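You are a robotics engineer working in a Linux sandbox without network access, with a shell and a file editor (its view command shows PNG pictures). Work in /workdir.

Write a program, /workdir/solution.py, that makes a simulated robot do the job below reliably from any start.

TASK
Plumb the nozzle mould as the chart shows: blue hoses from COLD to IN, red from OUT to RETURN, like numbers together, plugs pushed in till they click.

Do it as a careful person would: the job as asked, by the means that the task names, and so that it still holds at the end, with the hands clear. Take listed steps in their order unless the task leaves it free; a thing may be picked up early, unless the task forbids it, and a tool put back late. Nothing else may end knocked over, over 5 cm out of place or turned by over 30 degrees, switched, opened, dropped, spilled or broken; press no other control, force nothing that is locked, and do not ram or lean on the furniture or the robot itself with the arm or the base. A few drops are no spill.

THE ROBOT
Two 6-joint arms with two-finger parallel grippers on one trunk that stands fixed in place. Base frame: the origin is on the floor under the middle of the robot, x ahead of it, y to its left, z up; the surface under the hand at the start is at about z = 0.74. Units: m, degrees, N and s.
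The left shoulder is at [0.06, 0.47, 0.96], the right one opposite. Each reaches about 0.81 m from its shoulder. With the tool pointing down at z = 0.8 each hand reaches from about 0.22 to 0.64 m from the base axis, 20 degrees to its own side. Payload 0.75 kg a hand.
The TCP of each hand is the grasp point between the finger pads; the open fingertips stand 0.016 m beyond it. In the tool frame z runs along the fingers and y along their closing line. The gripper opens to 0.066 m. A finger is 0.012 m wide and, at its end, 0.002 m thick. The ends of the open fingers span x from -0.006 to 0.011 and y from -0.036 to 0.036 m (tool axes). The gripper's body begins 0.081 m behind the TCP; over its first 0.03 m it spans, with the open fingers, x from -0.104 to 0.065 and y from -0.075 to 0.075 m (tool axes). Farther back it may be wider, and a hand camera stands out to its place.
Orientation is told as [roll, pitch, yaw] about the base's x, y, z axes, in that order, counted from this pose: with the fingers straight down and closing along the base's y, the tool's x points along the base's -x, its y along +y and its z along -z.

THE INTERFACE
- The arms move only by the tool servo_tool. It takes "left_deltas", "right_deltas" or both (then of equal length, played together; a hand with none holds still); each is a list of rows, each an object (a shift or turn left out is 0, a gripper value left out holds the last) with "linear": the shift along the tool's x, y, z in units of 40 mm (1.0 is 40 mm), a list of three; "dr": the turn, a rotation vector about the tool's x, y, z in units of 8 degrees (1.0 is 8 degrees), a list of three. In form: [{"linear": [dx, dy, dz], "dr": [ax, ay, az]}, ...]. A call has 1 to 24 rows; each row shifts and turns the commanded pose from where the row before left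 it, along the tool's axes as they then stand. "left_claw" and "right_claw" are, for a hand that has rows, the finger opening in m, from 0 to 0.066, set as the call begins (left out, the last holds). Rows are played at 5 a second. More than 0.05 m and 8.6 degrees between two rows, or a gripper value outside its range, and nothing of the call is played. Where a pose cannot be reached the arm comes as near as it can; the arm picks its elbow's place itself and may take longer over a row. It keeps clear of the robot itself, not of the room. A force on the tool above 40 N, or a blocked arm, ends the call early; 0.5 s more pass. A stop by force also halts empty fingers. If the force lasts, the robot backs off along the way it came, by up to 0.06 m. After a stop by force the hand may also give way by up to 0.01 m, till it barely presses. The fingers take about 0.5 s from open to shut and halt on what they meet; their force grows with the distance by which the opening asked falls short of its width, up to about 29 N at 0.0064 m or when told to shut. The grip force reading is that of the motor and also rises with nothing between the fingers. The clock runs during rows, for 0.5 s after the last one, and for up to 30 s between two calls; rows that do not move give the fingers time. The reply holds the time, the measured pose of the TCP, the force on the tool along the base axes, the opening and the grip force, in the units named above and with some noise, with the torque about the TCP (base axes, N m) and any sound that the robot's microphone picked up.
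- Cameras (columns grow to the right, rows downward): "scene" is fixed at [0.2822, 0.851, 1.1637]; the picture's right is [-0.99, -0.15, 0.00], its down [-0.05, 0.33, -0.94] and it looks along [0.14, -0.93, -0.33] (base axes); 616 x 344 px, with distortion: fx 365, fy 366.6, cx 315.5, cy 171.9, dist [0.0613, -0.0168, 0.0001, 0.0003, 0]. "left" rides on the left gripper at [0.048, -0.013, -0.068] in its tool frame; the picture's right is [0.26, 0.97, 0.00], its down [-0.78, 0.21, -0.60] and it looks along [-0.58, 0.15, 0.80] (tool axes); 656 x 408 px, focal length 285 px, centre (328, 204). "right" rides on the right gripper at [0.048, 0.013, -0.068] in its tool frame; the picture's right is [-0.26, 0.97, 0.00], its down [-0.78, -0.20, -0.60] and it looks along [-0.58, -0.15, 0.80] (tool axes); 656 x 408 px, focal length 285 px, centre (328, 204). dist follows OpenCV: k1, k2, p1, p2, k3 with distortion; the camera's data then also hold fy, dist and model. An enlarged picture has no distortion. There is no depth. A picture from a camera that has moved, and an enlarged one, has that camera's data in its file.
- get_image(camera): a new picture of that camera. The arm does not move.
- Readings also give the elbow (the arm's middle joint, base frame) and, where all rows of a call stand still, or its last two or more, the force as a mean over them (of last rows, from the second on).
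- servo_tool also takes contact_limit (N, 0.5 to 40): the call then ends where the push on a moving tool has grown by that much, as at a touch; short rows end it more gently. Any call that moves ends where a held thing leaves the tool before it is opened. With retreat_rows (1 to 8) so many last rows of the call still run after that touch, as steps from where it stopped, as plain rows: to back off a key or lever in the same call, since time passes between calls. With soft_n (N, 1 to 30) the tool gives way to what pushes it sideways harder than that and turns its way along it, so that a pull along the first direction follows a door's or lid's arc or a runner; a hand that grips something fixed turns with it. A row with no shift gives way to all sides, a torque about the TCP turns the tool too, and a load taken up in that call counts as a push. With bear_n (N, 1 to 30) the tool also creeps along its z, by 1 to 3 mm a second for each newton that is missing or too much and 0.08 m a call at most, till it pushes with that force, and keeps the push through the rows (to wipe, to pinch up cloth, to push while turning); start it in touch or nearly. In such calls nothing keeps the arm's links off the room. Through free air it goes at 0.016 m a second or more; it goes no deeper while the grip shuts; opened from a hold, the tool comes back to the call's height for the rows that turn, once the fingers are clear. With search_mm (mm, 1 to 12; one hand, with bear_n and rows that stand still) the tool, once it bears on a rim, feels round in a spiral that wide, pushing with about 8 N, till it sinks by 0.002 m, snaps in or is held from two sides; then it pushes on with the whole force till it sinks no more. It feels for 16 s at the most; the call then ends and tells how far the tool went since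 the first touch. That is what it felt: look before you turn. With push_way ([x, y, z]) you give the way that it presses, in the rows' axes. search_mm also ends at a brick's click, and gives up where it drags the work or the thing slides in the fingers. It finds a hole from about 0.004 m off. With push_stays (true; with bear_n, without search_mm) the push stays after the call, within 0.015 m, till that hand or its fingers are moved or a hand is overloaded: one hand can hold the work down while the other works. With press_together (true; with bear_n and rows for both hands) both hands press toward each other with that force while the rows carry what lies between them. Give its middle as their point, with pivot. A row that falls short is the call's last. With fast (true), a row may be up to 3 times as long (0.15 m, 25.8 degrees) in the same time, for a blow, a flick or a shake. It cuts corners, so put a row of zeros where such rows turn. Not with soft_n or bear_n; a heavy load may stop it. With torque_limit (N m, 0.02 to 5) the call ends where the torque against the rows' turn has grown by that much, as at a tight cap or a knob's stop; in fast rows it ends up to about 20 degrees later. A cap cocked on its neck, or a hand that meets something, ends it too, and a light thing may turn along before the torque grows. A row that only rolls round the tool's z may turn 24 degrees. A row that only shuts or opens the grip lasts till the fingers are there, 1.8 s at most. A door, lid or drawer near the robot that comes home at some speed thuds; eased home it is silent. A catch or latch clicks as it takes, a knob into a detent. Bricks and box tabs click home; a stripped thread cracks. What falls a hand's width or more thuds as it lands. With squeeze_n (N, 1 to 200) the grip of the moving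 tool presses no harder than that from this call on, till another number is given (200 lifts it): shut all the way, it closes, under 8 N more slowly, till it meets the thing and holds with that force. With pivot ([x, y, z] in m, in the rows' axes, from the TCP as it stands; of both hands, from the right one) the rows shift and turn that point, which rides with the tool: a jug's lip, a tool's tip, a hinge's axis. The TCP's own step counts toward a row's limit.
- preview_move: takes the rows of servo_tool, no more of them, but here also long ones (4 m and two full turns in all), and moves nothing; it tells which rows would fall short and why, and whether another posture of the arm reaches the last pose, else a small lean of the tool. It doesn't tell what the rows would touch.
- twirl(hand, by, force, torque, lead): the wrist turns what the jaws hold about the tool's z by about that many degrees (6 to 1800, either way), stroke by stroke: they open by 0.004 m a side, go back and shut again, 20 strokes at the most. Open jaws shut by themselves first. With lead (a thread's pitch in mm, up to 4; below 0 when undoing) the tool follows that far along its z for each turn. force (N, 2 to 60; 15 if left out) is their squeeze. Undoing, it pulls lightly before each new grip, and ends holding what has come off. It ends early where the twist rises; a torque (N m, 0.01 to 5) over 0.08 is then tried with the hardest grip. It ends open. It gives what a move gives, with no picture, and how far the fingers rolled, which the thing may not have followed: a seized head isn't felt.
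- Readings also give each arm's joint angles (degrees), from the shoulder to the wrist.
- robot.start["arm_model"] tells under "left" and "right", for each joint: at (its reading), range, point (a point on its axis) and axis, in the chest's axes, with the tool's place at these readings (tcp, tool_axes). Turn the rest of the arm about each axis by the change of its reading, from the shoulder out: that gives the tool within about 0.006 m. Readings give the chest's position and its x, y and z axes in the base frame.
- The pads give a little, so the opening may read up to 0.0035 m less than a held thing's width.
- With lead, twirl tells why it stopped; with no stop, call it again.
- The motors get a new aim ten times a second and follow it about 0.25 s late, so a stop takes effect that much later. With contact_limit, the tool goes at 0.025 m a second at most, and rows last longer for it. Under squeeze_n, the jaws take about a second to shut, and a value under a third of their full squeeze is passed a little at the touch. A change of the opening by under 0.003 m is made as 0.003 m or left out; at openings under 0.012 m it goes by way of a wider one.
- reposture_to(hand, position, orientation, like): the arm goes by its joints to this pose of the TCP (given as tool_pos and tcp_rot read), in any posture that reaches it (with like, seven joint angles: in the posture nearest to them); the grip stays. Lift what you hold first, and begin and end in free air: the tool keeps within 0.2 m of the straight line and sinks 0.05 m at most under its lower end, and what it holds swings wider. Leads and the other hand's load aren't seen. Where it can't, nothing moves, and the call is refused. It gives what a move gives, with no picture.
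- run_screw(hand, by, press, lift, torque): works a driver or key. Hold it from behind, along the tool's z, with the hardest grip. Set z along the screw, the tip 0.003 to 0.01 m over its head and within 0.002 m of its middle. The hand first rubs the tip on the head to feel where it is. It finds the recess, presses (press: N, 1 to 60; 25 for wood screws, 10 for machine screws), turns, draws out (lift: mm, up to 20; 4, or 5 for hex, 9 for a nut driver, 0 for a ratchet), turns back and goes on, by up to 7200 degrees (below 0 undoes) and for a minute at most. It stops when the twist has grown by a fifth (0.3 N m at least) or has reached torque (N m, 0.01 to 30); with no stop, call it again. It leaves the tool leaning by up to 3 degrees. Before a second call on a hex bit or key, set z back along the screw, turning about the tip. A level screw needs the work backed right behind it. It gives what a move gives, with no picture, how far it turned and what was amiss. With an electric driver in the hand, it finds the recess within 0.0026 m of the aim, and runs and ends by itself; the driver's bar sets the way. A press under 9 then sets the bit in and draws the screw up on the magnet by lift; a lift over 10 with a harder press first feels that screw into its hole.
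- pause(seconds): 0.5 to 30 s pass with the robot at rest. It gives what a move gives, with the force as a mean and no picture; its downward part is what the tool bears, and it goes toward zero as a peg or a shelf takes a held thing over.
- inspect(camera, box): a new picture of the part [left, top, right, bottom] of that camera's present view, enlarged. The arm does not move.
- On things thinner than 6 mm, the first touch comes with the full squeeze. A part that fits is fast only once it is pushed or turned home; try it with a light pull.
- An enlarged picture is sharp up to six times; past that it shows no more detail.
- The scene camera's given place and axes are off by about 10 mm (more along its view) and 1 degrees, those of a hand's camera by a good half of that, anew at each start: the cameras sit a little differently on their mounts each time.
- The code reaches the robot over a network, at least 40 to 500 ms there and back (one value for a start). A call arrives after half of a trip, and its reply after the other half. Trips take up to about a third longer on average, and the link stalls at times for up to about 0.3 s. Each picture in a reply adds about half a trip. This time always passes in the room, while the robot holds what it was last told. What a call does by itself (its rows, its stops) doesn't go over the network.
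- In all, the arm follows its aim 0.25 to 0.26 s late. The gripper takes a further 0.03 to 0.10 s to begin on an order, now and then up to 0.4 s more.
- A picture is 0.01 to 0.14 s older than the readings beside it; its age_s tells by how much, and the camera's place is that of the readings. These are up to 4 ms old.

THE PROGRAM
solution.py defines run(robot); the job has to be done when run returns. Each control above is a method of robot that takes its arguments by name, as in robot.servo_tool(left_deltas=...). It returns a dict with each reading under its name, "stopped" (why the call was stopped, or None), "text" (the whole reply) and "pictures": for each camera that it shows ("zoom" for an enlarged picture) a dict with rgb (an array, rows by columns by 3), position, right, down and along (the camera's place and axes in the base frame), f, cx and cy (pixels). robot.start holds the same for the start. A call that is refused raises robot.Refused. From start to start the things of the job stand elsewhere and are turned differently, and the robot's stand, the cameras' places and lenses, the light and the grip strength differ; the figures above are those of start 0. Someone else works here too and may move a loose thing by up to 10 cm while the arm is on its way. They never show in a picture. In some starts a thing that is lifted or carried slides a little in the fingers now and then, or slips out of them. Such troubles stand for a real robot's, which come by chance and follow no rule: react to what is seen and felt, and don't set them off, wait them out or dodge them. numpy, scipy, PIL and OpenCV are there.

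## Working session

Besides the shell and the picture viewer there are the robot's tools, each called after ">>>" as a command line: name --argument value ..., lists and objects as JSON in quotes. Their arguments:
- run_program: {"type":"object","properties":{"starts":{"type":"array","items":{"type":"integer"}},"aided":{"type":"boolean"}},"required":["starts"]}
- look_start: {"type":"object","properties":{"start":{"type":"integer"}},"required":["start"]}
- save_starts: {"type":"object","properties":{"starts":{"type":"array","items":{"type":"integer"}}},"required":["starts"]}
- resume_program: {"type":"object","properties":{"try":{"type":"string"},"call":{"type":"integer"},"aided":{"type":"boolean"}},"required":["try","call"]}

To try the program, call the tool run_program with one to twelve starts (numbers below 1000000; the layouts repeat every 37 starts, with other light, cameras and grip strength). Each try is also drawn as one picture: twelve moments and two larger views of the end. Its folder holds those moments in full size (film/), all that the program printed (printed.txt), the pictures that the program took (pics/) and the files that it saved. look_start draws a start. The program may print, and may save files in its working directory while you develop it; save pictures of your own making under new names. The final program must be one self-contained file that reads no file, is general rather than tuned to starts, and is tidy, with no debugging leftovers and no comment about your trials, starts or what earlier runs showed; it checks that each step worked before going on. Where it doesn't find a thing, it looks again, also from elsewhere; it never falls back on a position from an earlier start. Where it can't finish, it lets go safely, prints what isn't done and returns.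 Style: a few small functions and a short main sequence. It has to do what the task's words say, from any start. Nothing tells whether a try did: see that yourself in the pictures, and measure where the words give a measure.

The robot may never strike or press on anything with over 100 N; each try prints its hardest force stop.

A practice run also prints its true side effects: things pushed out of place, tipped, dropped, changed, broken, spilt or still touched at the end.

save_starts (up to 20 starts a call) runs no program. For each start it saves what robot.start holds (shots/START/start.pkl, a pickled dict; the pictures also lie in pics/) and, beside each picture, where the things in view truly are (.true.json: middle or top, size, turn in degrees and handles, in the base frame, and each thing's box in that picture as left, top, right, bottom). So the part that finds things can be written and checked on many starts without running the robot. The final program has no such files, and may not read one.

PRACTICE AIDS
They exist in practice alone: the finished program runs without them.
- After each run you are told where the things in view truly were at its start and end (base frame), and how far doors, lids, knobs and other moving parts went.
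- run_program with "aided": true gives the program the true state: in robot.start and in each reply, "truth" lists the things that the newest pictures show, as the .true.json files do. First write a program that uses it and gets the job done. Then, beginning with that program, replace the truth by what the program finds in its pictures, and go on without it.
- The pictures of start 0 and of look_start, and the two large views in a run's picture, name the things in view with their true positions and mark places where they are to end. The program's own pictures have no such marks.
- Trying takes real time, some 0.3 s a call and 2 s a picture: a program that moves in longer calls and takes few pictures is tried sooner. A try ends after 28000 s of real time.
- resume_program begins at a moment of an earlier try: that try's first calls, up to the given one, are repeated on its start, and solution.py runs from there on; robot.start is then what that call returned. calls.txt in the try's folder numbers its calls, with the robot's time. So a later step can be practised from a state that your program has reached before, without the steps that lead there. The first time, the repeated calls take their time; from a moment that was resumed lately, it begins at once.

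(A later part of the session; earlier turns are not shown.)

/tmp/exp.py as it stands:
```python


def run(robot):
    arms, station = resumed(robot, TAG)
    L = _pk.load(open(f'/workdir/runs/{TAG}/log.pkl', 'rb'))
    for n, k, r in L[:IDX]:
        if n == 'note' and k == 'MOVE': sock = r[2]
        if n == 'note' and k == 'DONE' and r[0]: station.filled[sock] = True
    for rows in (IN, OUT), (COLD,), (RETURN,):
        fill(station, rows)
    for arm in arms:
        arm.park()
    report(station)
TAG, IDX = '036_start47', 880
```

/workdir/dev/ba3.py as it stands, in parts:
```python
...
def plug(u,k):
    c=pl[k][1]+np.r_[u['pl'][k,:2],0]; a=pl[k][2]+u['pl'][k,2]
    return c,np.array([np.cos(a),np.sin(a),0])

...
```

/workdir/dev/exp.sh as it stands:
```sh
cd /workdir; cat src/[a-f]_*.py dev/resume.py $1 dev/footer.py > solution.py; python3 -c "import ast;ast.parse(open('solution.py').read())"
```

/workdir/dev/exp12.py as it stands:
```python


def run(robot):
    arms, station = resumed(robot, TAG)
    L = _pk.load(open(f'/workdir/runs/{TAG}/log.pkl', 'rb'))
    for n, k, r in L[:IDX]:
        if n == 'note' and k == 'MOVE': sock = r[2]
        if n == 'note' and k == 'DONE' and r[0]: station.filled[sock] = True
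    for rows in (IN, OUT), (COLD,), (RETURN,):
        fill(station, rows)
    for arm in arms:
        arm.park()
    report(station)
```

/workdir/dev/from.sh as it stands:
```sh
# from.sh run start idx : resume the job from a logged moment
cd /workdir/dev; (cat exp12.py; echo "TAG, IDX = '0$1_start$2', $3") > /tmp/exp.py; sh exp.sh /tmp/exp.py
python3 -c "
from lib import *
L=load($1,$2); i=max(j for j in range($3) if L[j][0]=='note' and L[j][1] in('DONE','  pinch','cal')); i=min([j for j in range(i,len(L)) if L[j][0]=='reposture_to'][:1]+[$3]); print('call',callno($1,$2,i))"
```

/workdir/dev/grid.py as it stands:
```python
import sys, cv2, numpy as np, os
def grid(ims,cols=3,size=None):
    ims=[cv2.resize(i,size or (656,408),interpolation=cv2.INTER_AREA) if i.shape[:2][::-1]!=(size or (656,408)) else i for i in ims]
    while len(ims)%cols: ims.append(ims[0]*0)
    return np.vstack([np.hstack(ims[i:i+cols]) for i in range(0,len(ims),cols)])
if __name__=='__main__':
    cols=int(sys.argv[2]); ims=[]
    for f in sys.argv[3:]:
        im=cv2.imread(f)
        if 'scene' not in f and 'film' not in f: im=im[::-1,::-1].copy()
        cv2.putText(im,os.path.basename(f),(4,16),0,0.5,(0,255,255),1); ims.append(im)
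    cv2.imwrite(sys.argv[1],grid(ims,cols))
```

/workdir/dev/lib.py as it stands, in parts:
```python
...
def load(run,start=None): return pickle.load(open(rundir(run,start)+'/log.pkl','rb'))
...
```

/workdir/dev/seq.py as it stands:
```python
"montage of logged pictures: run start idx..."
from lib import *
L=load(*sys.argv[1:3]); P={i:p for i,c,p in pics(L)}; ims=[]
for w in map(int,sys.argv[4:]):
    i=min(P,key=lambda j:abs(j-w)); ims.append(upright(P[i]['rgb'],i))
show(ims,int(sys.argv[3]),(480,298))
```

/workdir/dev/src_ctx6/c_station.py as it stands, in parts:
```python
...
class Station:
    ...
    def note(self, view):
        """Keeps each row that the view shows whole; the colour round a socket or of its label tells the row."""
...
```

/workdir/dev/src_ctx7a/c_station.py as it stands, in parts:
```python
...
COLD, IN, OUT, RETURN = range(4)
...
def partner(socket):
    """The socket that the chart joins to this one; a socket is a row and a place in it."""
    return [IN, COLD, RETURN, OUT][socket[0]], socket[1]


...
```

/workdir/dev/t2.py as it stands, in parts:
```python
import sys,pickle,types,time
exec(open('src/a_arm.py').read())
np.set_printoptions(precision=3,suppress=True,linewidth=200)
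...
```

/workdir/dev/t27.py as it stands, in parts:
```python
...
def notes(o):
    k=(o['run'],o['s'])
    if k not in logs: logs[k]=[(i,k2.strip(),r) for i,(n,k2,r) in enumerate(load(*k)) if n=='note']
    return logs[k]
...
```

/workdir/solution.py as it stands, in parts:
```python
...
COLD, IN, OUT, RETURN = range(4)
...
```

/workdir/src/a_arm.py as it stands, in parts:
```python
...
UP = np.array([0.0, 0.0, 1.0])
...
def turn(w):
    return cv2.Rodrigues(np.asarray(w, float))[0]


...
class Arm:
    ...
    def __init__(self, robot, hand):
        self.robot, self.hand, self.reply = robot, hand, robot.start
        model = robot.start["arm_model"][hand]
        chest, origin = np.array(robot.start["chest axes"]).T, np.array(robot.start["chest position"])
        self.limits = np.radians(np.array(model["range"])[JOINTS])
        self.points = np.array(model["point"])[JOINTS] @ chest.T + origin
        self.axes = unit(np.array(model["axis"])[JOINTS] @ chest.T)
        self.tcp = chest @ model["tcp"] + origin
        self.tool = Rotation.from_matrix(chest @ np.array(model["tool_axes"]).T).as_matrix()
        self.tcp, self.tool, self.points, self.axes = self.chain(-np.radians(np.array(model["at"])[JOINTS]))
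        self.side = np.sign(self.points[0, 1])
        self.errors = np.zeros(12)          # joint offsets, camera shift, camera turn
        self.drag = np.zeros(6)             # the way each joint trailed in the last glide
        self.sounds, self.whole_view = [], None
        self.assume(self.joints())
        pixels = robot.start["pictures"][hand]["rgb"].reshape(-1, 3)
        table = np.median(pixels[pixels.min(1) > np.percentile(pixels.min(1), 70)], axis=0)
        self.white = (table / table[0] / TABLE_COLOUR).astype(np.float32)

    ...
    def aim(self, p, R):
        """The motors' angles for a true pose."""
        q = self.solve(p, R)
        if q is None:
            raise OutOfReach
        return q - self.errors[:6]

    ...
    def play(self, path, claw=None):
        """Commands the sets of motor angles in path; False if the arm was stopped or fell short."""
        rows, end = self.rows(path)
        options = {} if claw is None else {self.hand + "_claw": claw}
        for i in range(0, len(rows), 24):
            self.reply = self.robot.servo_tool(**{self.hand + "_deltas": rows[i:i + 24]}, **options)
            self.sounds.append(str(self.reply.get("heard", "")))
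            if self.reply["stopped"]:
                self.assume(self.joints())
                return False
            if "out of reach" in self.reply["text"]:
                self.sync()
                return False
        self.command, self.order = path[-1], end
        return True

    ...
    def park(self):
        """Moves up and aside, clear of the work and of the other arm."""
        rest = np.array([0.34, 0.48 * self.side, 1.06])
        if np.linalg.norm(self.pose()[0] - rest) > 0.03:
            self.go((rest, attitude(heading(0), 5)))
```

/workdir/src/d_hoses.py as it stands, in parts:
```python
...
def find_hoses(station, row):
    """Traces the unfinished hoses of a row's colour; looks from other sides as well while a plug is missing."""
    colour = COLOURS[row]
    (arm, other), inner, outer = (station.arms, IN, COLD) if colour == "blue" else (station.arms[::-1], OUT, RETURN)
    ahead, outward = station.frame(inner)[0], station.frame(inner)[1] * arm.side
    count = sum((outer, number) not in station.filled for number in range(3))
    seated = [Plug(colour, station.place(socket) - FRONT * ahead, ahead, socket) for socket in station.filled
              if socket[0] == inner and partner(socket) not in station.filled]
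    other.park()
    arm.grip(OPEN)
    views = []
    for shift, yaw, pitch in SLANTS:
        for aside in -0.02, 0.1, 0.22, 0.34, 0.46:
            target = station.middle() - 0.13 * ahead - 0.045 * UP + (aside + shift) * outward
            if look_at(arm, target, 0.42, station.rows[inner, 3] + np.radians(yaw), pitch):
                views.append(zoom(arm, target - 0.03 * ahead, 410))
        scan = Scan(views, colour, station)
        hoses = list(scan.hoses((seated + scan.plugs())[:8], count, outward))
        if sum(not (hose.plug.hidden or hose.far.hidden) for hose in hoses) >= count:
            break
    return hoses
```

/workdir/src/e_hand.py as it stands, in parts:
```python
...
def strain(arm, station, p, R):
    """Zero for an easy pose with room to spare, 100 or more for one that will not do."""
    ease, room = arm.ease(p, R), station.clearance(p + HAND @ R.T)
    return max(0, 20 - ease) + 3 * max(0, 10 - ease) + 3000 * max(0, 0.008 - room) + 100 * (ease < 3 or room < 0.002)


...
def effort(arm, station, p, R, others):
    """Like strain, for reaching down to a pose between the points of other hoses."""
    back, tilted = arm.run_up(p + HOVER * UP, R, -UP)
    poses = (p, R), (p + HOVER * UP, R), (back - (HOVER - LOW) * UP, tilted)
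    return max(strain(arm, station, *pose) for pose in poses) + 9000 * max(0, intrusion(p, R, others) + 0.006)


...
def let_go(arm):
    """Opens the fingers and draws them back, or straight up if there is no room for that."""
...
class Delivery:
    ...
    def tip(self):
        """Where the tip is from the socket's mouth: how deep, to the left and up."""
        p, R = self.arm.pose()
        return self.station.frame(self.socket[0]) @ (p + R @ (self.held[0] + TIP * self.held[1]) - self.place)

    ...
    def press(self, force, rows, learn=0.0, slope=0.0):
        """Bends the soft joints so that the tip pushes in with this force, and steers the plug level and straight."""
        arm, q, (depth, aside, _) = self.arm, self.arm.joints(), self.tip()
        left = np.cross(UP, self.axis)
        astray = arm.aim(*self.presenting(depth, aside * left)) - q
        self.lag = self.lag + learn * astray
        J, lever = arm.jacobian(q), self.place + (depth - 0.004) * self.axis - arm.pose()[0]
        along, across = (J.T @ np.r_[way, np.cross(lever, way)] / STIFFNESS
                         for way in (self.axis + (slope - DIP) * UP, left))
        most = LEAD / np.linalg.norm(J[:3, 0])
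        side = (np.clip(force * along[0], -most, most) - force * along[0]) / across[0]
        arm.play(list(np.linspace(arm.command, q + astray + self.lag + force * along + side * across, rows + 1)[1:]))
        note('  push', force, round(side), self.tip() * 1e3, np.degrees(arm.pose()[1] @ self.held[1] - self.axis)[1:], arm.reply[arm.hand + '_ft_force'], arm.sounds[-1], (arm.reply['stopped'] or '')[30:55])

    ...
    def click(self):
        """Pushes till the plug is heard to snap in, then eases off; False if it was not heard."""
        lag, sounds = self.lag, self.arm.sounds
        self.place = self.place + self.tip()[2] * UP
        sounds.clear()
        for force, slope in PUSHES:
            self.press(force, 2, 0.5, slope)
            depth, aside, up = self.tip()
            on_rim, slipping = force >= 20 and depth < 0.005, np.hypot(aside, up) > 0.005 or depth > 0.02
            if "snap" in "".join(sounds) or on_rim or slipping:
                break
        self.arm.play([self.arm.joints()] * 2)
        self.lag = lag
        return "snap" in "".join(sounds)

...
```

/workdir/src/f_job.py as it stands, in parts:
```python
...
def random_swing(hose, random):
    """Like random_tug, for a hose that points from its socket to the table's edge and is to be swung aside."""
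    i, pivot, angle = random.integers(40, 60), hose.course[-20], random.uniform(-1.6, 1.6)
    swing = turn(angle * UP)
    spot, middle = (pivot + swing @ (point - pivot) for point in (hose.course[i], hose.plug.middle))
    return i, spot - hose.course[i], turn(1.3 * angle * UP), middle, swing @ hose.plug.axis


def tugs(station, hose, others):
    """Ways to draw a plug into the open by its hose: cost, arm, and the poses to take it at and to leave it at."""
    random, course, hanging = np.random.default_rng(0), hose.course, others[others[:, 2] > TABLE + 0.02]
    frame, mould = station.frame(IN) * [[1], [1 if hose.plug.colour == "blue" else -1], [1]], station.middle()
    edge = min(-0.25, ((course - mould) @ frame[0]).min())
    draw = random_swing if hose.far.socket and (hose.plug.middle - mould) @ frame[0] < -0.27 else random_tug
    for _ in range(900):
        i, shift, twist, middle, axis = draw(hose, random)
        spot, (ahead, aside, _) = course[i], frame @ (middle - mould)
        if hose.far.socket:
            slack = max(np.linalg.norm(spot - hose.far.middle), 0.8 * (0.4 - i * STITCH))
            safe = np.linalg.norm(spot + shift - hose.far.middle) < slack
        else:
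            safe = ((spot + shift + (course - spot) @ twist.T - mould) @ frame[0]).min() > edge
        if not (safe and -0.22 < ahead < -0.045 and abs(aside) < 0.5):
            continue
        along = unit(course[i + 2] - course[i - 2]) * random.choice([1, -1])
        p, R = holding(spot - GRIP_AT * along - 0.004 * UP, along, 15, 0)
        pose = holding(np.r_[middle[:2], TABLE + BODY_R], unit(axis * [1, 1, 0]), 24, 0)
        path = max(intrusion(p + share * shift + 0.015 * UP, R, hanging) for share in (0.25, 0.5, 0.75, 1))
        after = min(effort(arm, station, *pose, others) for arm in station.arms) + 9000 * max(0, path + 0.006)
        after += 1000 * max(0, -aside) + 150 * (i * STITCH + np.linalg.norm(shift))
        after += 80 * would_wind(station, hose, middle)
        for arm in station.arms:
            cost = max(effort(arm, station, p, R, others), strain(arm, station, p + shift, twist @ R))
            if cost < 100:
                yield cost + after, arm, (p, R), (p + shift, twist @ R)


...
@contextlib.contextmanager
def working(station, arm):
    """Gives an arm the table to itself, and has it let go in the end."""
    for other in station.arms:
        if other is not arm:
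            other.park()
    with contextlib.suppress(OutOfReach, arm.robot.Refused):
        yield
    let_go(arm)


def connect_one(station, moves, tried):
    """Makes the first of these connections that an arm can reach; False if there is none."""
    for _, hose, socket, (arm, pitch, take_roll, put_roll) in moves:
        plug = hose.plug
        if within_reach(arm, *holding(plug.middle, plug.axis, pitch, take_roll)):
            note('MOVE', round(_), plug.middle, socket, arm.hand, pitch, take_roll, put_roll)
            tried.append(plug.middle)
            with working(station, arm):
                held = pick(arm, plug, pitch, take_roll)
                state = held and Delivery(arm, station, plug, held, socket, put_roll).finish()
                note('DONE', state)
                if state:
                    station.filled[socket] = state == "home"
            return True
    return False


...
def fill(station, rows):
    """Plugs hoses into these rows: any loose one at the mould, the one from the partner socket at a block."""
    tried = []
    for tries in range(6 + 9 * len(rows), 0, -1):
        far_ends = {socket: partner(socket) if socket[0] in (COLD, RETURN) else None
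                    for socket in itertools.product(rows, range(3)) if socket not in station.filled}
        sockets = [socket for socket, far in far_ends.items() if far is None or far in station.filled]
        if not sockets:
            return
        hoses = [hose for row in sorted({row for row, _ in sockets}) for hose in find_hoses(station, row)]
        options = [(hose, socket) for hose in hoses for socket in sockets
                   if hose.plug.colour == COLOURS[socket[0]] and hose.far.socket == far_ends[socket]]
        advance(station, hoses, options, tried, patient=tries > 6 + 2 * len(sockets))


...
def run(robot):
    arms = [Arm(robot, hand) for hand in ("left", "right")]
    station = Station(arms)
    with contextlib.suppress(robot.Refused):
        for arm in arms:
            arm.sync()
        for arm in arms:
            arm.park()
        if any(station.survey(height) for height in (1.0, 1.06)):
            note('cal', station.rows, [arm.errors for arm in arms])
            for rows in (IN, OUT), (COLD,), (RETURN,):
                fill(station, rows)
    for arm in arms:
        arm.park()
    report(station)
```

```bash
cd /workdir; ls runs | tail -12; cat runs/038_start47/notes.txt | cut -c1-220 | head -30; cd dev; python3 -c "
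from lib import *
L=load(38,47)
for i in range(40,75):
    n,k,r=L[i]
    if n=='note': print(i,k,str(r)[:100]); continue
    if isinstance(r,dict) and 'right_tool_pos' in r:
        print(i,n,len(k.get('right_deltas',k.get('left_deltas',[]))),{a:b for a,b in k.items() if 'claw' in a},r['right_tool_pos'],r['right_ft_force'],r['right_grip_width'],r.get('heard'),r['stopped'],r['time_s'])
    else: print(i,n)
"; ls ../runs/038_start47 ../runs/038_start47/film
```

```text
035_start6
035_start8
036_start39
036_start41
036_start42
036_start44
036_start47
036_start49
036_start50
036_start52
037_start47
038_start47
6 cal [[ 0.5  0.2  0.8  0. ]
 [ 0.5 -0.1  0.8 -0. ]
 [ 0.5 -0.2  0.8 -0. ]
 [ 0.5 -0.5  0.8  0. ]] [array([-0., -0.,  0.,  0.,  0.,  0., -0.,  0.,  0., -0.,  0., -0.]), array([-0. , -0. ,  0. ,  0.1, -0. , -0.1, -0. , -0. ,  0. ,  0. ,  0. , -0. ])]
19 scan red 1 [(45, [(0, 0)])]
20 plugs [(array([ 0.5, -0.2,  0.8]), array([ 1., -0.,  0.]), (2, 0))]
31 scan red 1 [(45, [(0, 0)])]
32 plugs [(array([ 0.5, -0.2,  0.8]), array([ 1., -0.,  0.]), (2, 0))]
43 scan red 1 [(45, [(0, 0)])]
44 plugs [(array([ 0.5, -0.2,  0.8]), array([ 1., -0.,  0.]), (2, 0))]
47 TUG 45 right [ 310.3 -224.6  776.8] [ 48.5 -85.8   0. ] [ 0.   0.  41.9]
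53   glide [-1.2  0.3 -1.2] [ 0.2 -0.2  0.1 -0.3 -0.1 -0. ]
55   glide [-0.5  0.6  0.3] [ 0.1 -0.1 -0.  -0.3  0.1  0.1]
57   down [-0.1  0.2  0.4]
59   pinch 4.8999999999999995
78 scan red 2 [(300, [(0, 0), (1, 1)]), (12066, [(0, 1)])]
79 plugs [(array([ 0.5, -0.2,  0.8]), array([ 1., -0.,  0.]), (2, 0)), (array([ 0.4, -0.4,  0.7]), array([ 0.9, -0.3, -0.1]), None)]
90 scan red 2 [(300, [(0, 0), (1, 1)]), (12057, [(0, 1)])]
91 plugs [(array([ 0.5, -0.2,  0.8]), array([ 1., -0.,  0.]), (2, 0)), (array([ 0.4, -0.4,  0.7]), array([ 0.9, -0.3, -0.1]), None)]
102 scan red 2 [(300, [(0, 0), (1, 1)]), (3240, [(0, 1)])]
103 plugs [(array([ 0.5, -0.2,  0.8]), array([ 1., -0.,  0.]), (2, 0)), (array([ 0.4, -0.4,  0.7]), array([ 0.9, -0.3, -0.1]), None)]
106 TUG 170 right [375.3 -38.4 755.7] [  -8.7 -147.7    0. ] [0. 0. 0.]
110   glide [ 1.2  0.  -0.1] [-0.2 -0.3 -0.5  0.2 -0.1 -0.3]
112   down [2.1 0.1 2.8]
115   pinch 0.0
130 scan red 2 [(300, [(0, 0), (1, 1)]), (12522, [(0, 1)])]
131 plugs [(array([ 0.5, -0.2,  0.8]), array([ 1., -0.,  0.]), (2, 0)), (array([ 0.4, -0.4,  0.7]), array([ 0.9, -0.3, -0.1]), None)]
142 scan red 2 [(300, [(0, 0), (1, 1)]), (12709, [(0, 1)])]
143 plugs [(array([ 0.5, -0.2,  0.8]), array([ 1., -0.,  0.]), (2, 0)), (array([ 0.4, -0.4,  0.7]), array([ 0.9, -0.3, -0.1]), None)]
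154 scan red 2 [(300, [(0, 0), (1, 1)]), (3279, [(0, 1)])]
40 inspect
41 servo_tool 4 {} [0.3358, -0.5078, 1.0619] [-8.2, 1.3, -5.3] 0.0659 None None 1131.9
42 inspect
43 scan ('red', 1, [(45, [(0, 0)])])
44 plugs ([(array([ 0.5445, -0.1817,  0.7899]), array([ 1.    , -0.0001,  0.    ]), (2, 0))],)
45 preview_move
46 preview_move
47 TUG (45, 'right', array([ 310.3432, -224.5638,  776.7542]), array([ 48.5399, -85.7646,   0.    ]), array
48 servo_tool 24 {'right_claw': 0.022} [0.3173, -0.3754, 0.9726] [7.2, 2.4, 1.5] 0.0224 None None 1141.4
49 servo_tool 24 {'right_claw': 0.022} [0.2944, -0.2454, 0.882] [-2.1, -2.4, 3.0] 0.0224 None None 1146.9
50 servo_tool 2 {'right_claw': 0.022} [0.2936, -0.2348, 0.8754] [0.1, -0.3, 3.9] 0.0224 None None 1148.0
51 servo_tool 13 {} [0.3161, -0.2216, 0.8304] [1.3, 1.2, 3.8] 0.0224 None None 1151.3
52 servo_tool 12 {} [0.31, -0.2234, 0.7965] [-0.5, -1.7, 2.1] 0.0224 None None 1154.4
53   glide (array([-1.182 ,  0.2752, -1.2213]), array([ 0.1848, -0.1573,  0.0602, -0.2517, -0.121 , -0.0304]))
54 servo_tool 13 {} [0.3106, -0.223, 0.798] [1.8, 1.4, 4.0] 0.0224 None None 1157.8
55   glide (array([-0.4774,  0.6429,  0.3115]), array([ 0.1328, -0.0685, -0.0483, -0.3183,  0.0613,  0.0763]))
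56 servo_tool 6 {} [0.3105, -0.223, 0.776] [1.6, 1.6, 3.8] 0.0224 None None 1159.7
57   down (array([-0.0647,  0.2118,  0.4471]),)
58 servo_tool 3 {'right_claw': 0.0} [0.3101, -0.2234, 0.7755] [0.3, -0.7, 4.1] 0.0049 None None 1161.3
59   pinch (4.8999999999999995,)
60 servo_tool 24 {} [0.3453, -0.2549, 0.7943] [17.8, 10.3, -3.8] 0.0051 None None 1166.9
61 servo_tool 24 {} [0.3569, -0.3107, 0.7861] [-0.5, -0.1, 4.7] 0.0049 pop None 1172.4
62 servo_tool 2 {} [0.3576, -0.3102, 0.7738] [0.7, 0.0, 4.2] 0.0049 None None 1173.5
63 servo_tool 15 {'right_claw': 0.066} [0.3184, -0.2928, 0.8101] [6.8, 4.0, -7.1] 0.0659 None None 1177.2
64 servo_tool 3 {'right_claw': 0.034} [0.3177, -0.2932, 0.8101] [8.4, 4.1, -4.9] 0.034 None None 1178.8
65 servo_tool 9 {} [0.3155, -0.3012, 0.9189] [0.7, -0.9, -7.4] 0.034 None None 1181.4
66 reposture_to 0 {} [0.3154, -0.3014, 0.9185] [0.8, 1.5, 3.7] 0.034 None None 1182.3
67 servo_tool 3 {'right_claw': 0.066} [0.3146, -0.3015, 0.9176] [2.5, 2.7, 3.1] 0.0659 None None 1183.8
68 servo_tool 20 {} [0.2772, -0.1449, 1.0396] [-6.6, -9.0, -4.7] 0.0659 None None 1188.6
69 inspect
70 servo_tool 4 {} [0.2788, -0.26, 1.0424] [7.2, 6.3, 4.1] 0.0659 None None 1190.5
71 inspect
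72 servo_tool 4 {} [0.2801, -0.385, 1.0482] [6.8, 3.8, 2.7] 0.0659 None None 1192.5
73 inspect
74 servo_tool 4 {} [0.2732, -0.5056, 1.0481] [-3.7, 0.7, -1.2] 0.0659 None None 1194.4
../runs/038_start47:
calls.txt
film
film.png
log.pkl
notes.txt
pics
printed.txt
solution.py

../runs/038_start47/film:
00_1078s.png
01_1136s.png
02_1261s.png
03_1328s.png
04_1405s.png
05_1569s.png
06_1654s.png
07_1836s.png
08_1939s.png
09_2043s.png
10_2272s.png
11_2336s.png
```

```bash
cd /workdir/dev; python3 seq.py 38 47 3 10 12 14 16 69 71
```

```text
(no output)
```

View /workdir/view/a.png

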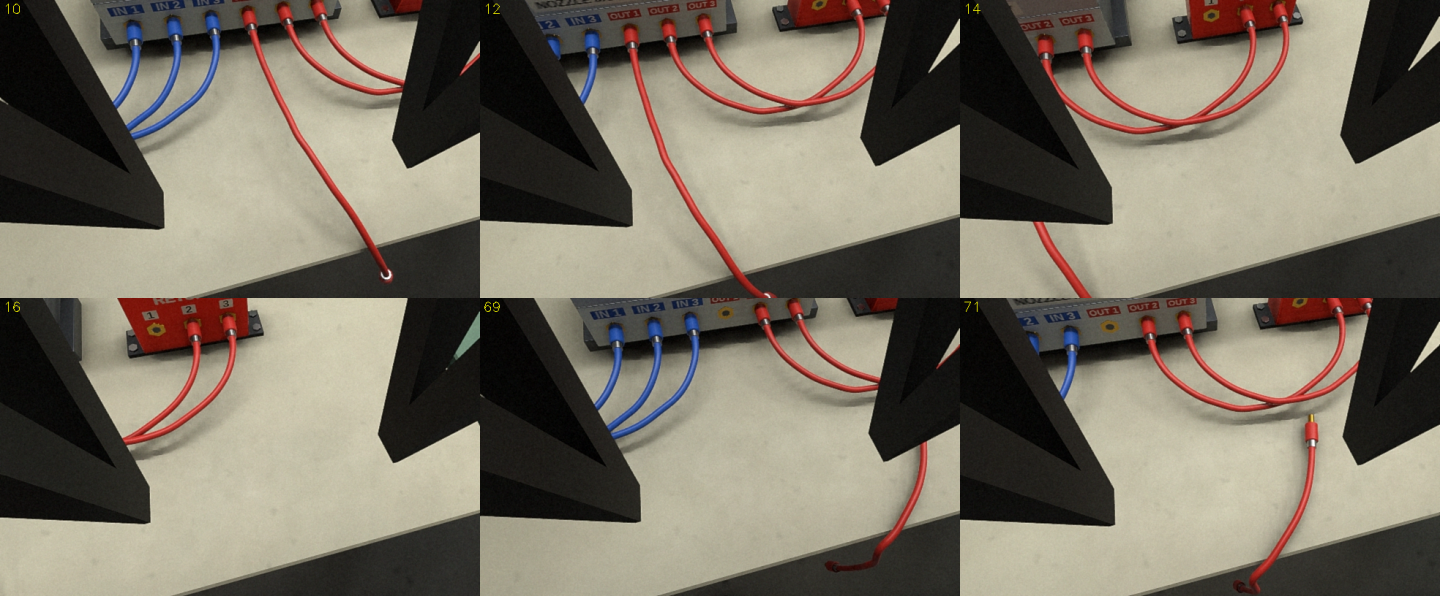

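```bash
cd /workdir/dev; cat > /tmp/q.py <<'E'
from lib import *
from scipy.spatial.transform import Rotation as Ro
L=load(38,47)
FD=np.diag([-1.,1,-1])
def pose(r): return np.array(r['right_tool_pos']),Ro.from_euler('xyz',r['right_tcp_rot'],degrees=True).as_matrix()@FD
p,R=pose(L[58][2]); print(p,L[58][2]['right_tcp_rot'],L[58][2]['right_joint angles'])
for i in (60,61,62,63):
    for j,row in enumerate(L[i][1]['right_deltas']):
        p=p+R@np.array(row['linear'])*0.04; R=R@Ro.from_rotvec(np.radians(row['dr'])*8).as_matrix()
        if j%4==3: print(i,j,p,Ro.from_matrix(R@FD).as_euler('xyz',degrees=True))
    r=L[i][2]; print(' read',r['right_tool_pos'],r['right_tcp_rot'],r['right_joint angles'],r['right_torque'])
E
python3 /tmp/q.py 2>&1 || (cp /tmp/q.py q.py; python3 q.py)
```

```text
Traceback (most recent call last):
  File "/tmp/q.py", line 1, in <module>
    from lib import *
ModuleNotFoundError: No module named 'lib'
[ 0.3101 -0.2234  0.7755] [2.4, 3.5, -156.2] [46.6, 21.6, 0.0, 122.2, -6.3, 34.0, -152.0]
60 3 [ 0.3115 -0.2261  0.793 ] [   1.9359    3.6425 -163.865 ]
60 7 [ 0.3159 -0.234   0.793 ] [ -0.0052   3.816  167.2212]
60 11 [ 0.3202 -0.2419  0.7929] [ -1.6798   3.0899 138.3052]
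60 15 [ 0.3247 -0.2498  0.793 ] [ -2.7411   1.7551 109.4284]
60 19 [ 0.329  -0.2576  0.7929] [-2.9911  0.1868 80.5658]
60 23 [ 0.3334 -0.2655  0.7929] [-2.4874 -1.2134 51.6979]
 read [0.3453, -0.2549, 0.7943] [-3.7, -3.6, 56.9] [38.4, 18.5, 0.0, 122.3, -4.2, 34.8, -15.1] [-0.2, 0.17, 0.71]
61 3 [ 0.3377 -0.2734  0.7928] [-1.4212 -2.118  22.7691]
61 7 [ 0.3421 -0.2812  0.7928] [-0.1254 -2.3408 -6.1829]
61 11 [ 0.3465 -0.2891  0.7927] [  1.0386  -1.8871 -35.1504]
61 15 [ 0.3509 -0.297   0.7927] [  1.7561  -0.9287 -64.1047]
61 19 [ 0.3552 -0.3048  0.7927] [  1.8481   0.2187 -93.0538]
61 23 [ 0.3583 -0.3105  0.7866] [   1.4448    1.0229 -114.7209]
 read [0.3569, -0.3107, 0.7861] [1.3, 0.8, -114.2] [28.5, 18.5, 0.0, 124.6, -0.9, 35.4, 143.4] [-0.08, 0.29, -0.04]
 read [0.3576, -0.3102, 0.7738] [1.3, 0.9, -114.3] [28.5, 20.6, 0.0, 124.6, -0.9, 33.2, 143.5] [-0.13, 0.29, 0.03]
63 3 [ 0.3436 -0.3032  0.7747] [   1.3572    1.2    -114.5967]
63 7 [ 0.3296 -0.2965  0.7842] [   1.4564    1.221  -114.6362]
63 11 [ 0.3235 -0.2936  0.8018] [   1.6239    1.1542 -114.758 ]
 read [0.3184, -0.2928, 0.8101] [1.2, 0.5, -114.7] [34.9, 11.7, 0.0, 128.9, -1.2, 38.3, 150.5] [0.22, -0.15, -0.03]
```

```bash
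cd /workdir; python3 - <<'E'
import re
f='src/f_job.py'; s=open(f).read()
s=s.replace('''            cost = max(effort(arm, station, p, R, others), strain(arm, station, p + shift, twist @ R))
            if cost < 100:
                yield cost + after, arm, (p, R), (p + shift, twist @ R)
''','''            goal = p + shift, twist @ R
            cost = max(effort(arm, station, p, R, others), strain(arm, station, *goal))
            if cost < 100 and np.abs(arm.aim(*goal) - arm.aim(p, R)).max() < np.pi:     # not the long way round
                yield cost + after, arm, (p, R), goal
''')
s=s.replace('''    swing = turn(angle * UP)
    spot, middle = (pivot + swing @ (point - pivot) for point in (hose.course[i], hose.plug.middle))
''','''    swing = turn(angle * UP)
    spot, middle = (pivot + swing @ (point - pivot) * [0.93, 0.93, 1] for point in (hose.course[i], hose.plug.middle))
''')
s=s.replace('''def working(station, arm):
    """Gives an arm the table to itself, and has it let go in the end."""
    for other in station.arms:
        if other is not arm:
            other.park()
    with contextlib.suppress(OutOfReach, arm.robot.Refused):
        yield
    let_go(arm)
''','''def working(station, arm, hose):
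    """Gives an arm the table to itself and has it let go in the end; listens for the hose's far plug coming out."""
    for other in station.arms:
        if other is not arm:
            other.park()
    arm.sounds.clear()
    with contextlib.suppress(OutOfReach, arm.robot.Refused):
        yield
    let_go(arm)
    if "pop" in "".join(arm.sounds):
        note('POP', hose.far.socket)
        station.filled.pop(hose.far.socket, None)
''')
s=s.replace("with working(station, arm):","with working(station, arm, hose):")
s=s.replace('''        far_ends = {socket: partner(socket) if socket[0] in (COLD, RETURN) else None
''','''        far_ends = {socket: partner(socket) if socket[0] in (COLD, RETURN) or partner(socket) in station.filled else None
''')
open(f,'w').write(s)
E
grep -h -o "'heard': '[^']*'" /dev/null; cd dev; cat > q.py <<'E'
from lib import *
import collections
C=collections.Counter()
for d in sorted(glob.glob('/workdir/runs/03[2-8]_start*')):
    L=pickle.load(open(d+'/log.pkl','rb'))
    for i,(n,k,r) in enumerate(L):
        if isinstance(r,dict) and r.get('heard'):
            C[str(r['heard'])]+=1
            if 'pop' in str(r['heard']): print(d,i)
print(C)
E
python3 q.py
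```

```text
/workdir/runs/038_start47 61
Counter({'snap': 479, 'pop': 1})
```

```bash
cd /workdir; python3 - <<'E'
def sub(f,*pairs):
    s=open(f).read()
    for a,b in pairs:
        assert a in s,(f,a)
        s=s.replace(a,b)
    open(f,'w').write(s)
sub('src/a_arm.py',('self.sounds, self.whole_view = [], None','self.heard, self.whole_view = "", None'),
 ('self.sounds.append(str(self.reply.get("heard", "")))','self.heard += str(self.reply.get("heard") or "")'))
sub('src/e_hand.py',('''        lag, sounds = self.lag, self.arm.sounds
        self.place = self.place + self.tip()[2] * UP
        sounds.clear()
''','''        lag, self.place = self.lag, self.place + self.tip()[2] * UP
'''),('if "snap" in "".join(sounds) or','if "snap" in self.arm.heard or'),('return "snap" in "".join(sounds)','return "snap" in self.arm.heard'),
 ('arm.sounds[-1]',"arm.reply.get('heard') or ''"))
sub('src/f_job.py',('arm.sounds.clear()','arm.heard = ""'),('if "pop" in "".join(arm.sounds):','if "pop" in arm.heard:'),
 ('''        far_ends = {socket: partner(socket) if socket[0] in (COLD, RETURN) or partner(socket) in station.filled else None
                    for socket in itertools.product(rows, range(3)) if socket not in station.filled}
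        sockets = [socket for socket, far in far_ends.items() if far is None or far in station.filled]
''','''        far_ends = {socket: partner(socket) if partner(socket) in station.filled else None
                    for socket in itertools.product(rows, range(3)) if socket not in station.filled}
        sockets = [socket for socket, far in far_ends.items() if far or socket[0] in (IN, OUT)]
'''),
 ('"""Plugs hoses into these rows: any loose one at the mould, the one from the partner socket at a block."""',
  '"""Plugs hoses into these rows: the one that hangs from the partner socket or, at the mould, any loose one."""'),
 ('for rows in (IN, OUT), (COLD,), (RETURN,):','for rows in [(IN, OUT), (COLD,), (RETURN,)] * 2:        # the second round is for what is left over'))
sub('src/d_hoses.py',('''    count = sum((outer, number) not in station.filled for number in range(3))
''','''    count = sum(not {(inner, number), (outer, number)} <= set(station.filled) for number in range(3))
'''),('if socket[0] == inner and partner(socket) not in station.filled]','if socket[0] in (inner, outer) and partner(socket) not in station.filled]'))
E
sed -i 's/for rows in (IN, OUT), (COLD,), (RETURN,):/for rows in [(IN, OUT), (COLD,), (RETURN,)]:/' dev/exp12.py
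cat runs/036_start47/notes.txt | grep -n "TUG\|MOVE\|DONE" | tail -30 | cut -c1-150; head -c 600 runs/038_start47/calls.txt; tail -3 runs/038_start47/solution.py >/dev/null; grep -n "TAG, IDX" runs/038_start47/solution.py
```

```text
9:87 MOVE 10 [ 0.46  -0.281  0.748] (2, 2) right 20 0 0
28:127 DONE home
33:160 MOVE 9 [ 0.439 -0.126  0.748] (2, 1) right 20 0 0
52:200 DONE home
57:233 MOVE 10 [ 0.512 -0.104  0.748] (1, 1) right 25 0 0
77:275 DONE home
82:308 MOVE 20 [ 0.526 -0.024  0.748] (1, 2) right 30 7 0
106:358 DONE home
111:402 MOVE 52 [ 0.287 -0.149  0.757] (2, 0) right 20 14 0
131:445 DONE home
134:464 MOVE 7 [ 0.327 -0.193  0.748] (1, 0) right 25 0 12
153:505 DONE home
156:524 MOVE 1 [0.378 0.152 0.748] (0, 2) left 25 0 0
177:568 DONE home
180:586 MOVE 0 [0.442 0.21  0.748] (0, 1) left 25 0 0
201:630 DONE home
204:648 MOVE 4 [0.269 0.188 0.748] (0, 0) left 25 7 0
222:686 DONE home
225:705 MOVE 39 [ 0.498 -0.472  0.747] (3, 1) right 20 0 0
243:743 DONE home
246:761 MOVE 42 [ 0.39  -0.429  0.747] (3, 0) right 20 -7 0
254:779 DONE None
257:797 MOVE 68 [ 0.387 -0.567  0.748] (3, 2) right 20 0 0
276:837 DONE home
279:856 TUG 63 right [ 382.8 -329.6  768.5] [-25.8 145.7   0. ] [0. 0. 0.]
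1 1.0 s reposture_to
2 1.9 s reposture_to
3 4.8 s servo_tool
4 7.3 s servo_tool
5 9.8 s servo_tool
6 10.1 s inspect
7 12.7 s servo_tool
8 15.9 s servo_tool
9 16.1 s inspect
10 18.4 s servo_tool
11 18.6 s inspect
12 21.7 s servo_tool
13 21.9 s inspect
14 26.0 s servo_tool
15 26.2 s inspect
16 30.0 s servo_tool
17 30.2 s inspect
18 33.8 s servo_tool
19 34.0 s inspect
20 37.9 s servo_tool
21 38.1 s inspect
22 40.0 s servo_tool
23 40.2 s inspect
24 43.2 s servo_tool
25 43.4 s inspect
26 47.0 s servo_tool
27 47.2 s inspect
28 49.5 s servo_tool
29 49.7 s inspect
30 54.0 s servo_tool
31 55.9 s servo_1319:TAG, IDX = '036_start47', 880
```

```bash
cd /workdir; sh dev/from.sh 36 47 880
```

```text
call 591
```

>>> resume_program --try "036_start47" --call 591

```text
start 47: the program ran to its end; ended at 2115 s after 623 calls; force stops 0; side effects: none; picture: runs/039_start47/film.png
truly, at the start (base frame, m): blue hose middle [0.246, -0.027, 0.743]; blue hose plug middle [0.293, 0.154, 0.748], turned -43.0 degrees; blue hose plug middle [0.329, -0.195, 0.748], turned -125.0 degrees; blue hose middle [0.394, 0.118, 0.748]; blue hose plug middle [0.415, 0.296, 0.748], turned -40.0 degrees; blue hose plug middle [0.518, -0.014, 0.748], turned -105.0 degrees; blue hose middle [0.415, 0.052, 0.745]; blue hose plug middle [0.453, 0.235, 0.748], turned -39.0 degrees; blue hose plug middle [0.512, -0.104, 0.748], turned -116.0 degrees; red hose middle [0.363, -0.442, 0.747]; red hose plug middle [0.461, -0.281, 0.748], turned -59.0 degrees; red hose plug middle [0.396, -0.625, 0.748], turned -141.0 degrees; red hose middle [0.258, -0.33, 0.744]; red hose plug middle [0.288, -0.15, 0.758], turned -42.0 degrees; red hose plug middle [0.366, -0.476, 0.748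], turned -112.0 degrees; red hose middle [0.403, -0.312, 0.745]
truly, at the end (base frame, m): blue hose middle [0.453, 0.075, 0.782]; blue hose plug middle [0.545, 0.2, 0.79], turned -90.0 degrees; blue hose plug middle [0.545, -0.048, 0.79], turned -89.0 degrees; blue hose middle [0.453, -0.014, 0.778]; blue hose plug middle [0.545, 0.11, 0.79], turned -90.0 degrees; blue hose plug middle [0.545, -0.138, 0.79], turned -90.0 degrees; blue hose middle [0.454, 0.031, 0.774]; blue hose plug middle [0.545, 0.155, 0.79], turned -90.0 degrees; blue hose plug middle [0.544, -0.093, 0.79], turned -90.0 degrees; red hose middle [0.453, -0.395, 0.78]; red hose plug middle [0.545, -0.273, 0.79], turned -90.0 degrees; red hose plug middle [0.545, -0.52, 0.79], turned -91.0 degrees; red hose middle [0.356, -0.252, 0.769]; red hose plug middle [0.542, -0.183, 0.79], turned -89.0 degrees; red hose plug middle [0.219, -0.351, 0.684], turned 173.0 degrees; red hose middle [0.454, -0.35, 0.776]
Not done: no plug has clicked into RETURN 1.
calls 769 real 559 cpu 114
```

```bash
cd /workdir; grep -v "plugs\|glide" runs/039_start47/notes.txt | cut -c1-150 | awk 'NR>4' | grep -v "scan red 1" | head -70
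```

```text
47 TUG 56 right [ 347.5 -210.2  787.5] [ 47.8 -68.4   0. ] [ 0.   0.  46.8]
53   down [ 0.1  0.4 -0.4]
55   pinch 5.4
100 TUG 80 right [ 355.6 -247.2  778.4] [ 55.4 -51.    0. ] [-0. -0. 41.]
108   down [-1.5  0.6  0.1]
110   pinch 5.4
192 TUG 156 right [ 357.4 -243.   784.2] [ 60.3 -54.2   0. ] [-0.  -0.  46.8]
198   down [-2.  -0.7 -0.8]
200   pinch 5.7
282 TUG 80 right [ 345.5 -255.2  782.8] [ 53.3 -48.5   0. ] [-0.  -0.  35.9]
288   down [0.1 1.4 1.4]
291   pinch 5.8999999999999995
373 TUG 66 right [ 340.  -268.1  780.1] [ 63.4 -50.5   0. ] [-0.  -0.  38.6]
379   down [-0.   0.1  0.4]
381   pinch 5.7
426 TUG 105 right [ 348.4 -258.7  782.7] [ 49.2 -43.    0. ] [ 0.  -0.  32.5]
436   down [ 1.1 -0.3  1. ]
438   pinch 5.7
483 TUG 226 right [ 358.6 -253.6  781. ] [ 42.7 -37.    0. ] [-0.   0.  31.3]
493   down [-0.3 -0.2 -0.1]
495   pinch 5.4
540 TUG 174 right [ 360.8 -240.4  781.6] [ 59.8 -54.2   0. ] [ 0.  -0.  48.2]
546   down [-0.3 -0.7  0.3]
548   pinch 5.4
593 TUG 274 right [ 355.3 -247.4  782.8] [ 41.2 -39.    0. ] [ 0.  -0.  31.3]
599   down [-0.7  0.1  0.8]
601   pinch 5.7
646 TUG 325 right [ 358.1 -244.7  784.8] [ 60.5 -53.7   0. ] [-0.  -0.  46.8]
654   down [-1.9 -1.2 -1.3]
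656   pinch 5.1000000000000005
701 TUG 171 right [ 346.  -255.7  784.1] [ 47.3 -43.    0. ] [-0.   0.  32.5]
707   down [-0.3 -0.8 -0.3]
709   pinch 5.7
754 TUG 114 right [ 340.3 -267.9  778.3] [ 63.4 -50.2   0. ] [-0.  -0.  38.6]
760   down [-0.3 -0.5  0.1]
762   pinch 5.1000000000000005
```

```bash
cd /workdir/dev; python3 seq.py 39 47 3 12 66 68 119 121 747
```

```text
(no output)
```

View /workdir/view/a.png

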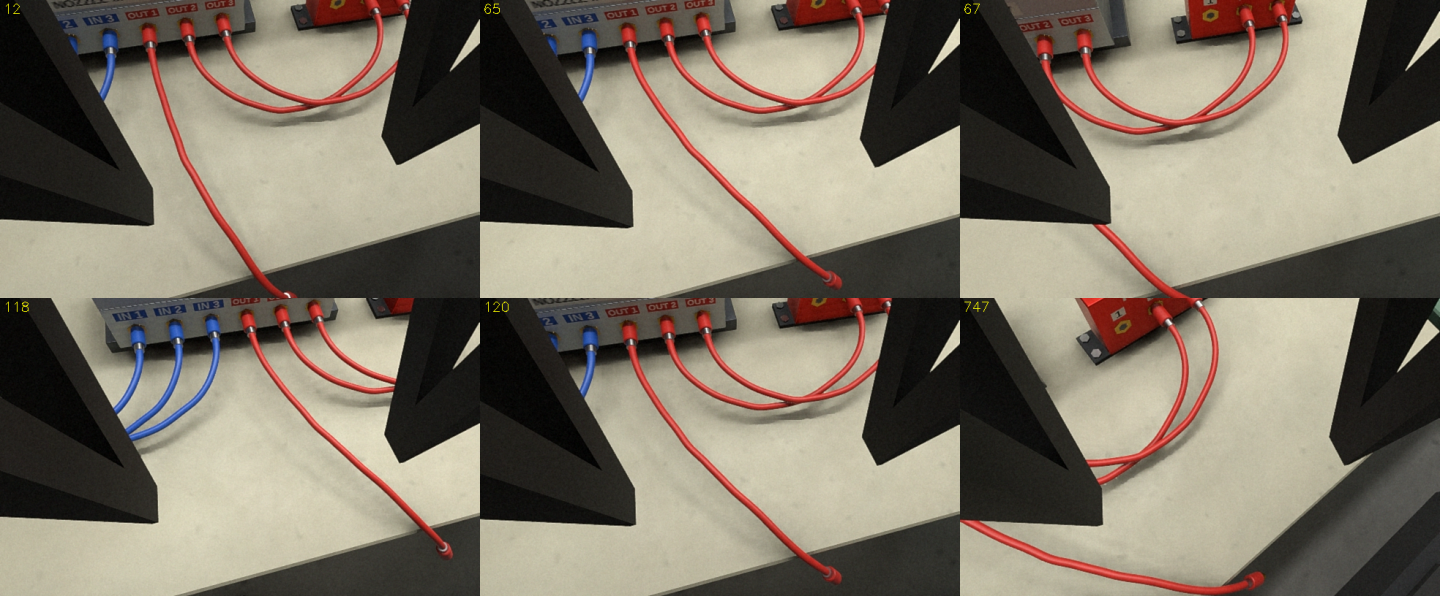

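```bash
cd /workdir; sh dev/from.sh 36 47 745; sh dev/from.sh 36 47 845
```

```text
call 505
call 567
```

>>> resume_program --try "036_start47" --call 567

```text
start 47: the program ran to its end; ended at 1163 s after 69 calls; force stops 0; side effects: none; picture: runs/040_start47/film.png
truly, at the start (base frame, m): blue hose middle [0.246, -0.027, 0.743]; blue hose plug middle [0.293, 0.154, 0.748], turned -43.0 degrees; blue hose plug middle [0.329, -0.195, 0.748], turned -125.0 degrees; blue hose middle [0.394, 0.118, 0.748]; blue hose plug middle [0.415, 0.296, 0.748], turned -40.0 degrees; blue hose plug middle [0.518, -0.014, 0.748], turned -105.0 degrees; blue hose middle [0.415, 0.052, 0.745]; blue hose plug middle [0.453, 0.235, 0.748], turned -39.0 degrees; blue hose plug middle [0.512, -0.104, 0.748], turned -116.0 degrees; red hose middle [0.363, -0.442, 0.747]; red hose plug middle [0.461, -0.281, 0.748], turned -59.0 degrees; red hose plug middle [0.396, -0.625, 0.748], turned -141.0 degrees; red hose middle [0.258, -0.33, 0.744]; red hose plug middle [0.288, -0.15, 0.758], turned -42.0 degrees; red hose plug middle [0.366, -0.476, 0.748], turned -112.0 degrees; red hose middle [0.403, -0.312, 0.745]
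truly, at the end (base frame, m): blue hose middle [0.453, 0.075, 0.782]; blue hose plug middle [0.545, 0.2, 0.79], turned -90.0 degrees; blue hose plug middle [0.545, -0.048, 0.79], turned -89.0 degrees; blue hose middle [0.453, -0.014, 0.778]; blue hose plug middle [0.545, 0.11, 0.79], turned -90.0 degrees; blue hose plug middle [0.545, -0.138, 0.79], turned -90.0 degrees; blue hose middle [0.454, 0.031, 0.774]; blue hose plug middle [0.545, 0.155, 0.79], turned -90.0 degrees; blue hose plug middle [0.544, -0.093, 0.79], turned -90.0 degrees; red hose middle [0.452, -0.395, 0.78]; red hose plug middle [0.545, -0.273, 0.79], turned -89.0 degrees; red hose plug middle [0.545, -0.52, 0.79], turned -91.0 degrees; red hose middle [0.452, -0.307, 0.784]; red hose plug middle [0.545, -0.183, 0.79], turned -90.0 degrees; red hose plug middle [0.544, -0.43, 0.79], turned -89.0 degrees; red hose middle [0.453, -0.351, 0.776]
calls 99 real 85 cpu 12
```

```bash
cd /workdir; grep -v "plugs\|glide\|push" runs/040_start47/notes.txt | cut -c1-150 | awk 'NR>4'; cd dev; python3 seq.py 40 47 2 12 14 41 43
```

```text
19 scan red 2 [(47, [(0, 1)]), (300, [(0, 0), (1, 1)])]
23 TUG 62 right [ 382.5 -330.7  769. ] [-24.4 146.    0. ] [0. 0. 0.]
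29   down [-0.3  0.9 -0.3]
31   pinch 5.1000000000000005
49 scan red 2 [(39, [(0, 1)]), (300, [(0, 0), (1, 1)])]
52 MOVE 2 [ 0.287 -0.399  0.747] (3, 0) right 20 0 0
57 hover 0.99 [ 0.5  0.5 -0.4] [ 287.3 -398.9  747. ]
63   down [-1.7 -1.   1.9]
66   grip 14.6 32.8 [-7.1  1.3 15.4]
70 look 0.84 [ 1.3 -1.1 -1.4] [ 0.4 -1.1  1. ]
71 socket 1.0 [-0.6 -0.   0.2]
72 strain 16 7
78   enter [ 1.9 -0.8 -0.5]
94 DONE home
```

View /workdir/view/a.png

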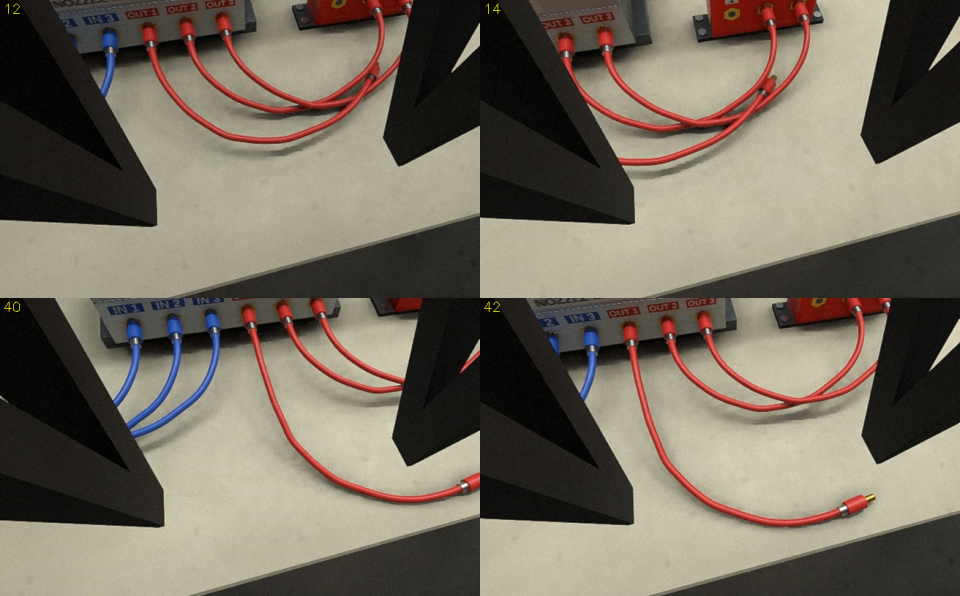

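```bash
cd /workdir/dev; cat > q.py <<'E'
from lib import *
np.set_printoptions(precision=0)
for d in sorted(glob.glob('/workdir/runs/0[23][0-9]_start*')+glob.glob('/workdir/runs/040_start*')):
    run=int(d.split('/')[-1][:3])
    if run<28 or run in(37,38,39): continue
    try: T=open(d+'/notes.txt').read()
    except Exception: continue
    if 'TUG' not in T: continue
    L=pickle.load(open(d+'/log.pkl','rb'))
    N=[(i,k,r) for i,(n,k,r) in enumerate(L) if n=='note']
    face=[r for i,k,r in N if k=='cal'][-1][0][1,:2]
    for a,(i,k,r) in enumerate(N):
        if k!='TUG': continue
        sc=[(j,rr) for j,kk,rr in N[:a] if kk=='scan']; col='blue' if False else None
        pin=next((rr[0] for j,kk,rr in N[a+1:a+8] if kk=='pinch'),None)
        def plugs(seq):
            out={}
            for b,(j,kk,rr) in enumerate(seq):
                if kk=='scan': out[rr[0]]=seq[b+1][2][0]
            return out
        lo=max([b for b in range(a) if N[b][1] in('MOVE','TUG','cal')]); hi=min([b for b in range(a+1,len(N)) if N[b][1] in('MOVE','TUG')]+[len(N)])
        A,B=plugs(N[lo:a]),plugs(N[a:hi])
        s=f"{d.split('/')[-1]} {i} at {np.array(r[2][:2])-face*1e3} z{r[2][2]:.0f} sh {r[3][:2]} tw {r[4][2] if len(r)>4 else 0:.0f} pinch {pin and round(pin,1)}"
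        for c in A:
            if c not in B: continue
            gone=[p for p in A[c] if all(np.linalg.norm(p[0]-q[0])>0.01 for q in B[c])]
            new=[p for p in B[c] if all(np.linalg.norm(p[0]-q[0])>0.01 for q in A[c])]
            if gone or new: s+=f" {c}{'S' if any(p[2] for p in A[c]) else ''} {[(p[0][:2]-face)*1e3 for p in gone]} -> {[(p[0][:2]-face)*1e3 for p in new]}".replace('array','')
        print(s)
E
python3 q.py
```

```text
028_start2 713 at [-76. 213.] z792 sh [-20. -47.] tw -17 pinch None
029_start14 664 at [-166. -174.] z758 sh [ -8. -31.] tw 0 pinch None
029_start14 754 at [-165. -143.] z758 sh [-53.  -1.] tw -52 pinch None
029_start17 645 at [-105. -135.] z758 sh [-53.  -1.] tw -52 pinch None
029_start9 684 at [-197.  -65.] z758 sh [-50.  30.] tw -44 pinch None
029_start9 826 at [-145.   -1.] z779 sh [-47.  86.] tw 0 pinch None
029_start9 881 at [-176.   75.] z757 sh [-15.  31.] tw 0 pinch None
029_start9 931 at [-183.   50.] z761 sh [-32.  41.] tw 0 pinch None
029_start9 986 at [-187.   95.] z758 sh [-6. 30.] tw 0 pinch None
029_start9 1041 at [-169.  132.] z758 sh [-55. -21.] tw -58 pinch None
032_start21 830 at [-129. -157.] z789 sh [15. 99.] tw 0 pinch None
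032_start21 889 at [-175. -247.] z758 sh [ 5. 84.] tw 0 pinch None
032_start21 917 at [-190. -244.] z759 sh [-11.  38.] tw -17 pinch None
034_start33 957 at [ -61. -430.] z758 sh [-28.  18.] tw -18 pinch None
034_start36 706 at [-214. -129.] z758 sh [28. 14.] tw -9 pinch None
035_start33 926 at [-111. -235.] z774 sh [28. 34.] tw 0 pinch None redS [([ -11., -471.])] -> [([ -19., -458.])]
036_start39 807 at [-112. -212.] z788 sh [18. 44.] tw 0 pinch None redS [([ -16., -437.])] -> [([ -16., -411.])]
036_start39 835 at [-126. -184.] z790 sh [ 45. 137.] tw 0 pinch None redS [([ -16., -411.])] -> [([ -74., -286.])]
036_start44 998 at [ -77. -324.] z793 sh [-27.  70.] tw -28 pinch None redS [] -> [([ -33., -341.])]
036_start44 1027 at [-167. -227.] z757 sh [-12. 139.] tw 0 pinch None redS [([ -33., -341.])] -> [([ -91., -287.])]
036_start47 856 at [-167. -238.] z769 sh [-26. 146.] tw 0 pinch None redS [([ -92., -367.])] -> []
040_start47 23 at [-167. -239.] z769 sh [-24. 146.] tw 0 pinch None redS [([ -91., -367.])] -> [([-262., -308.])]
```

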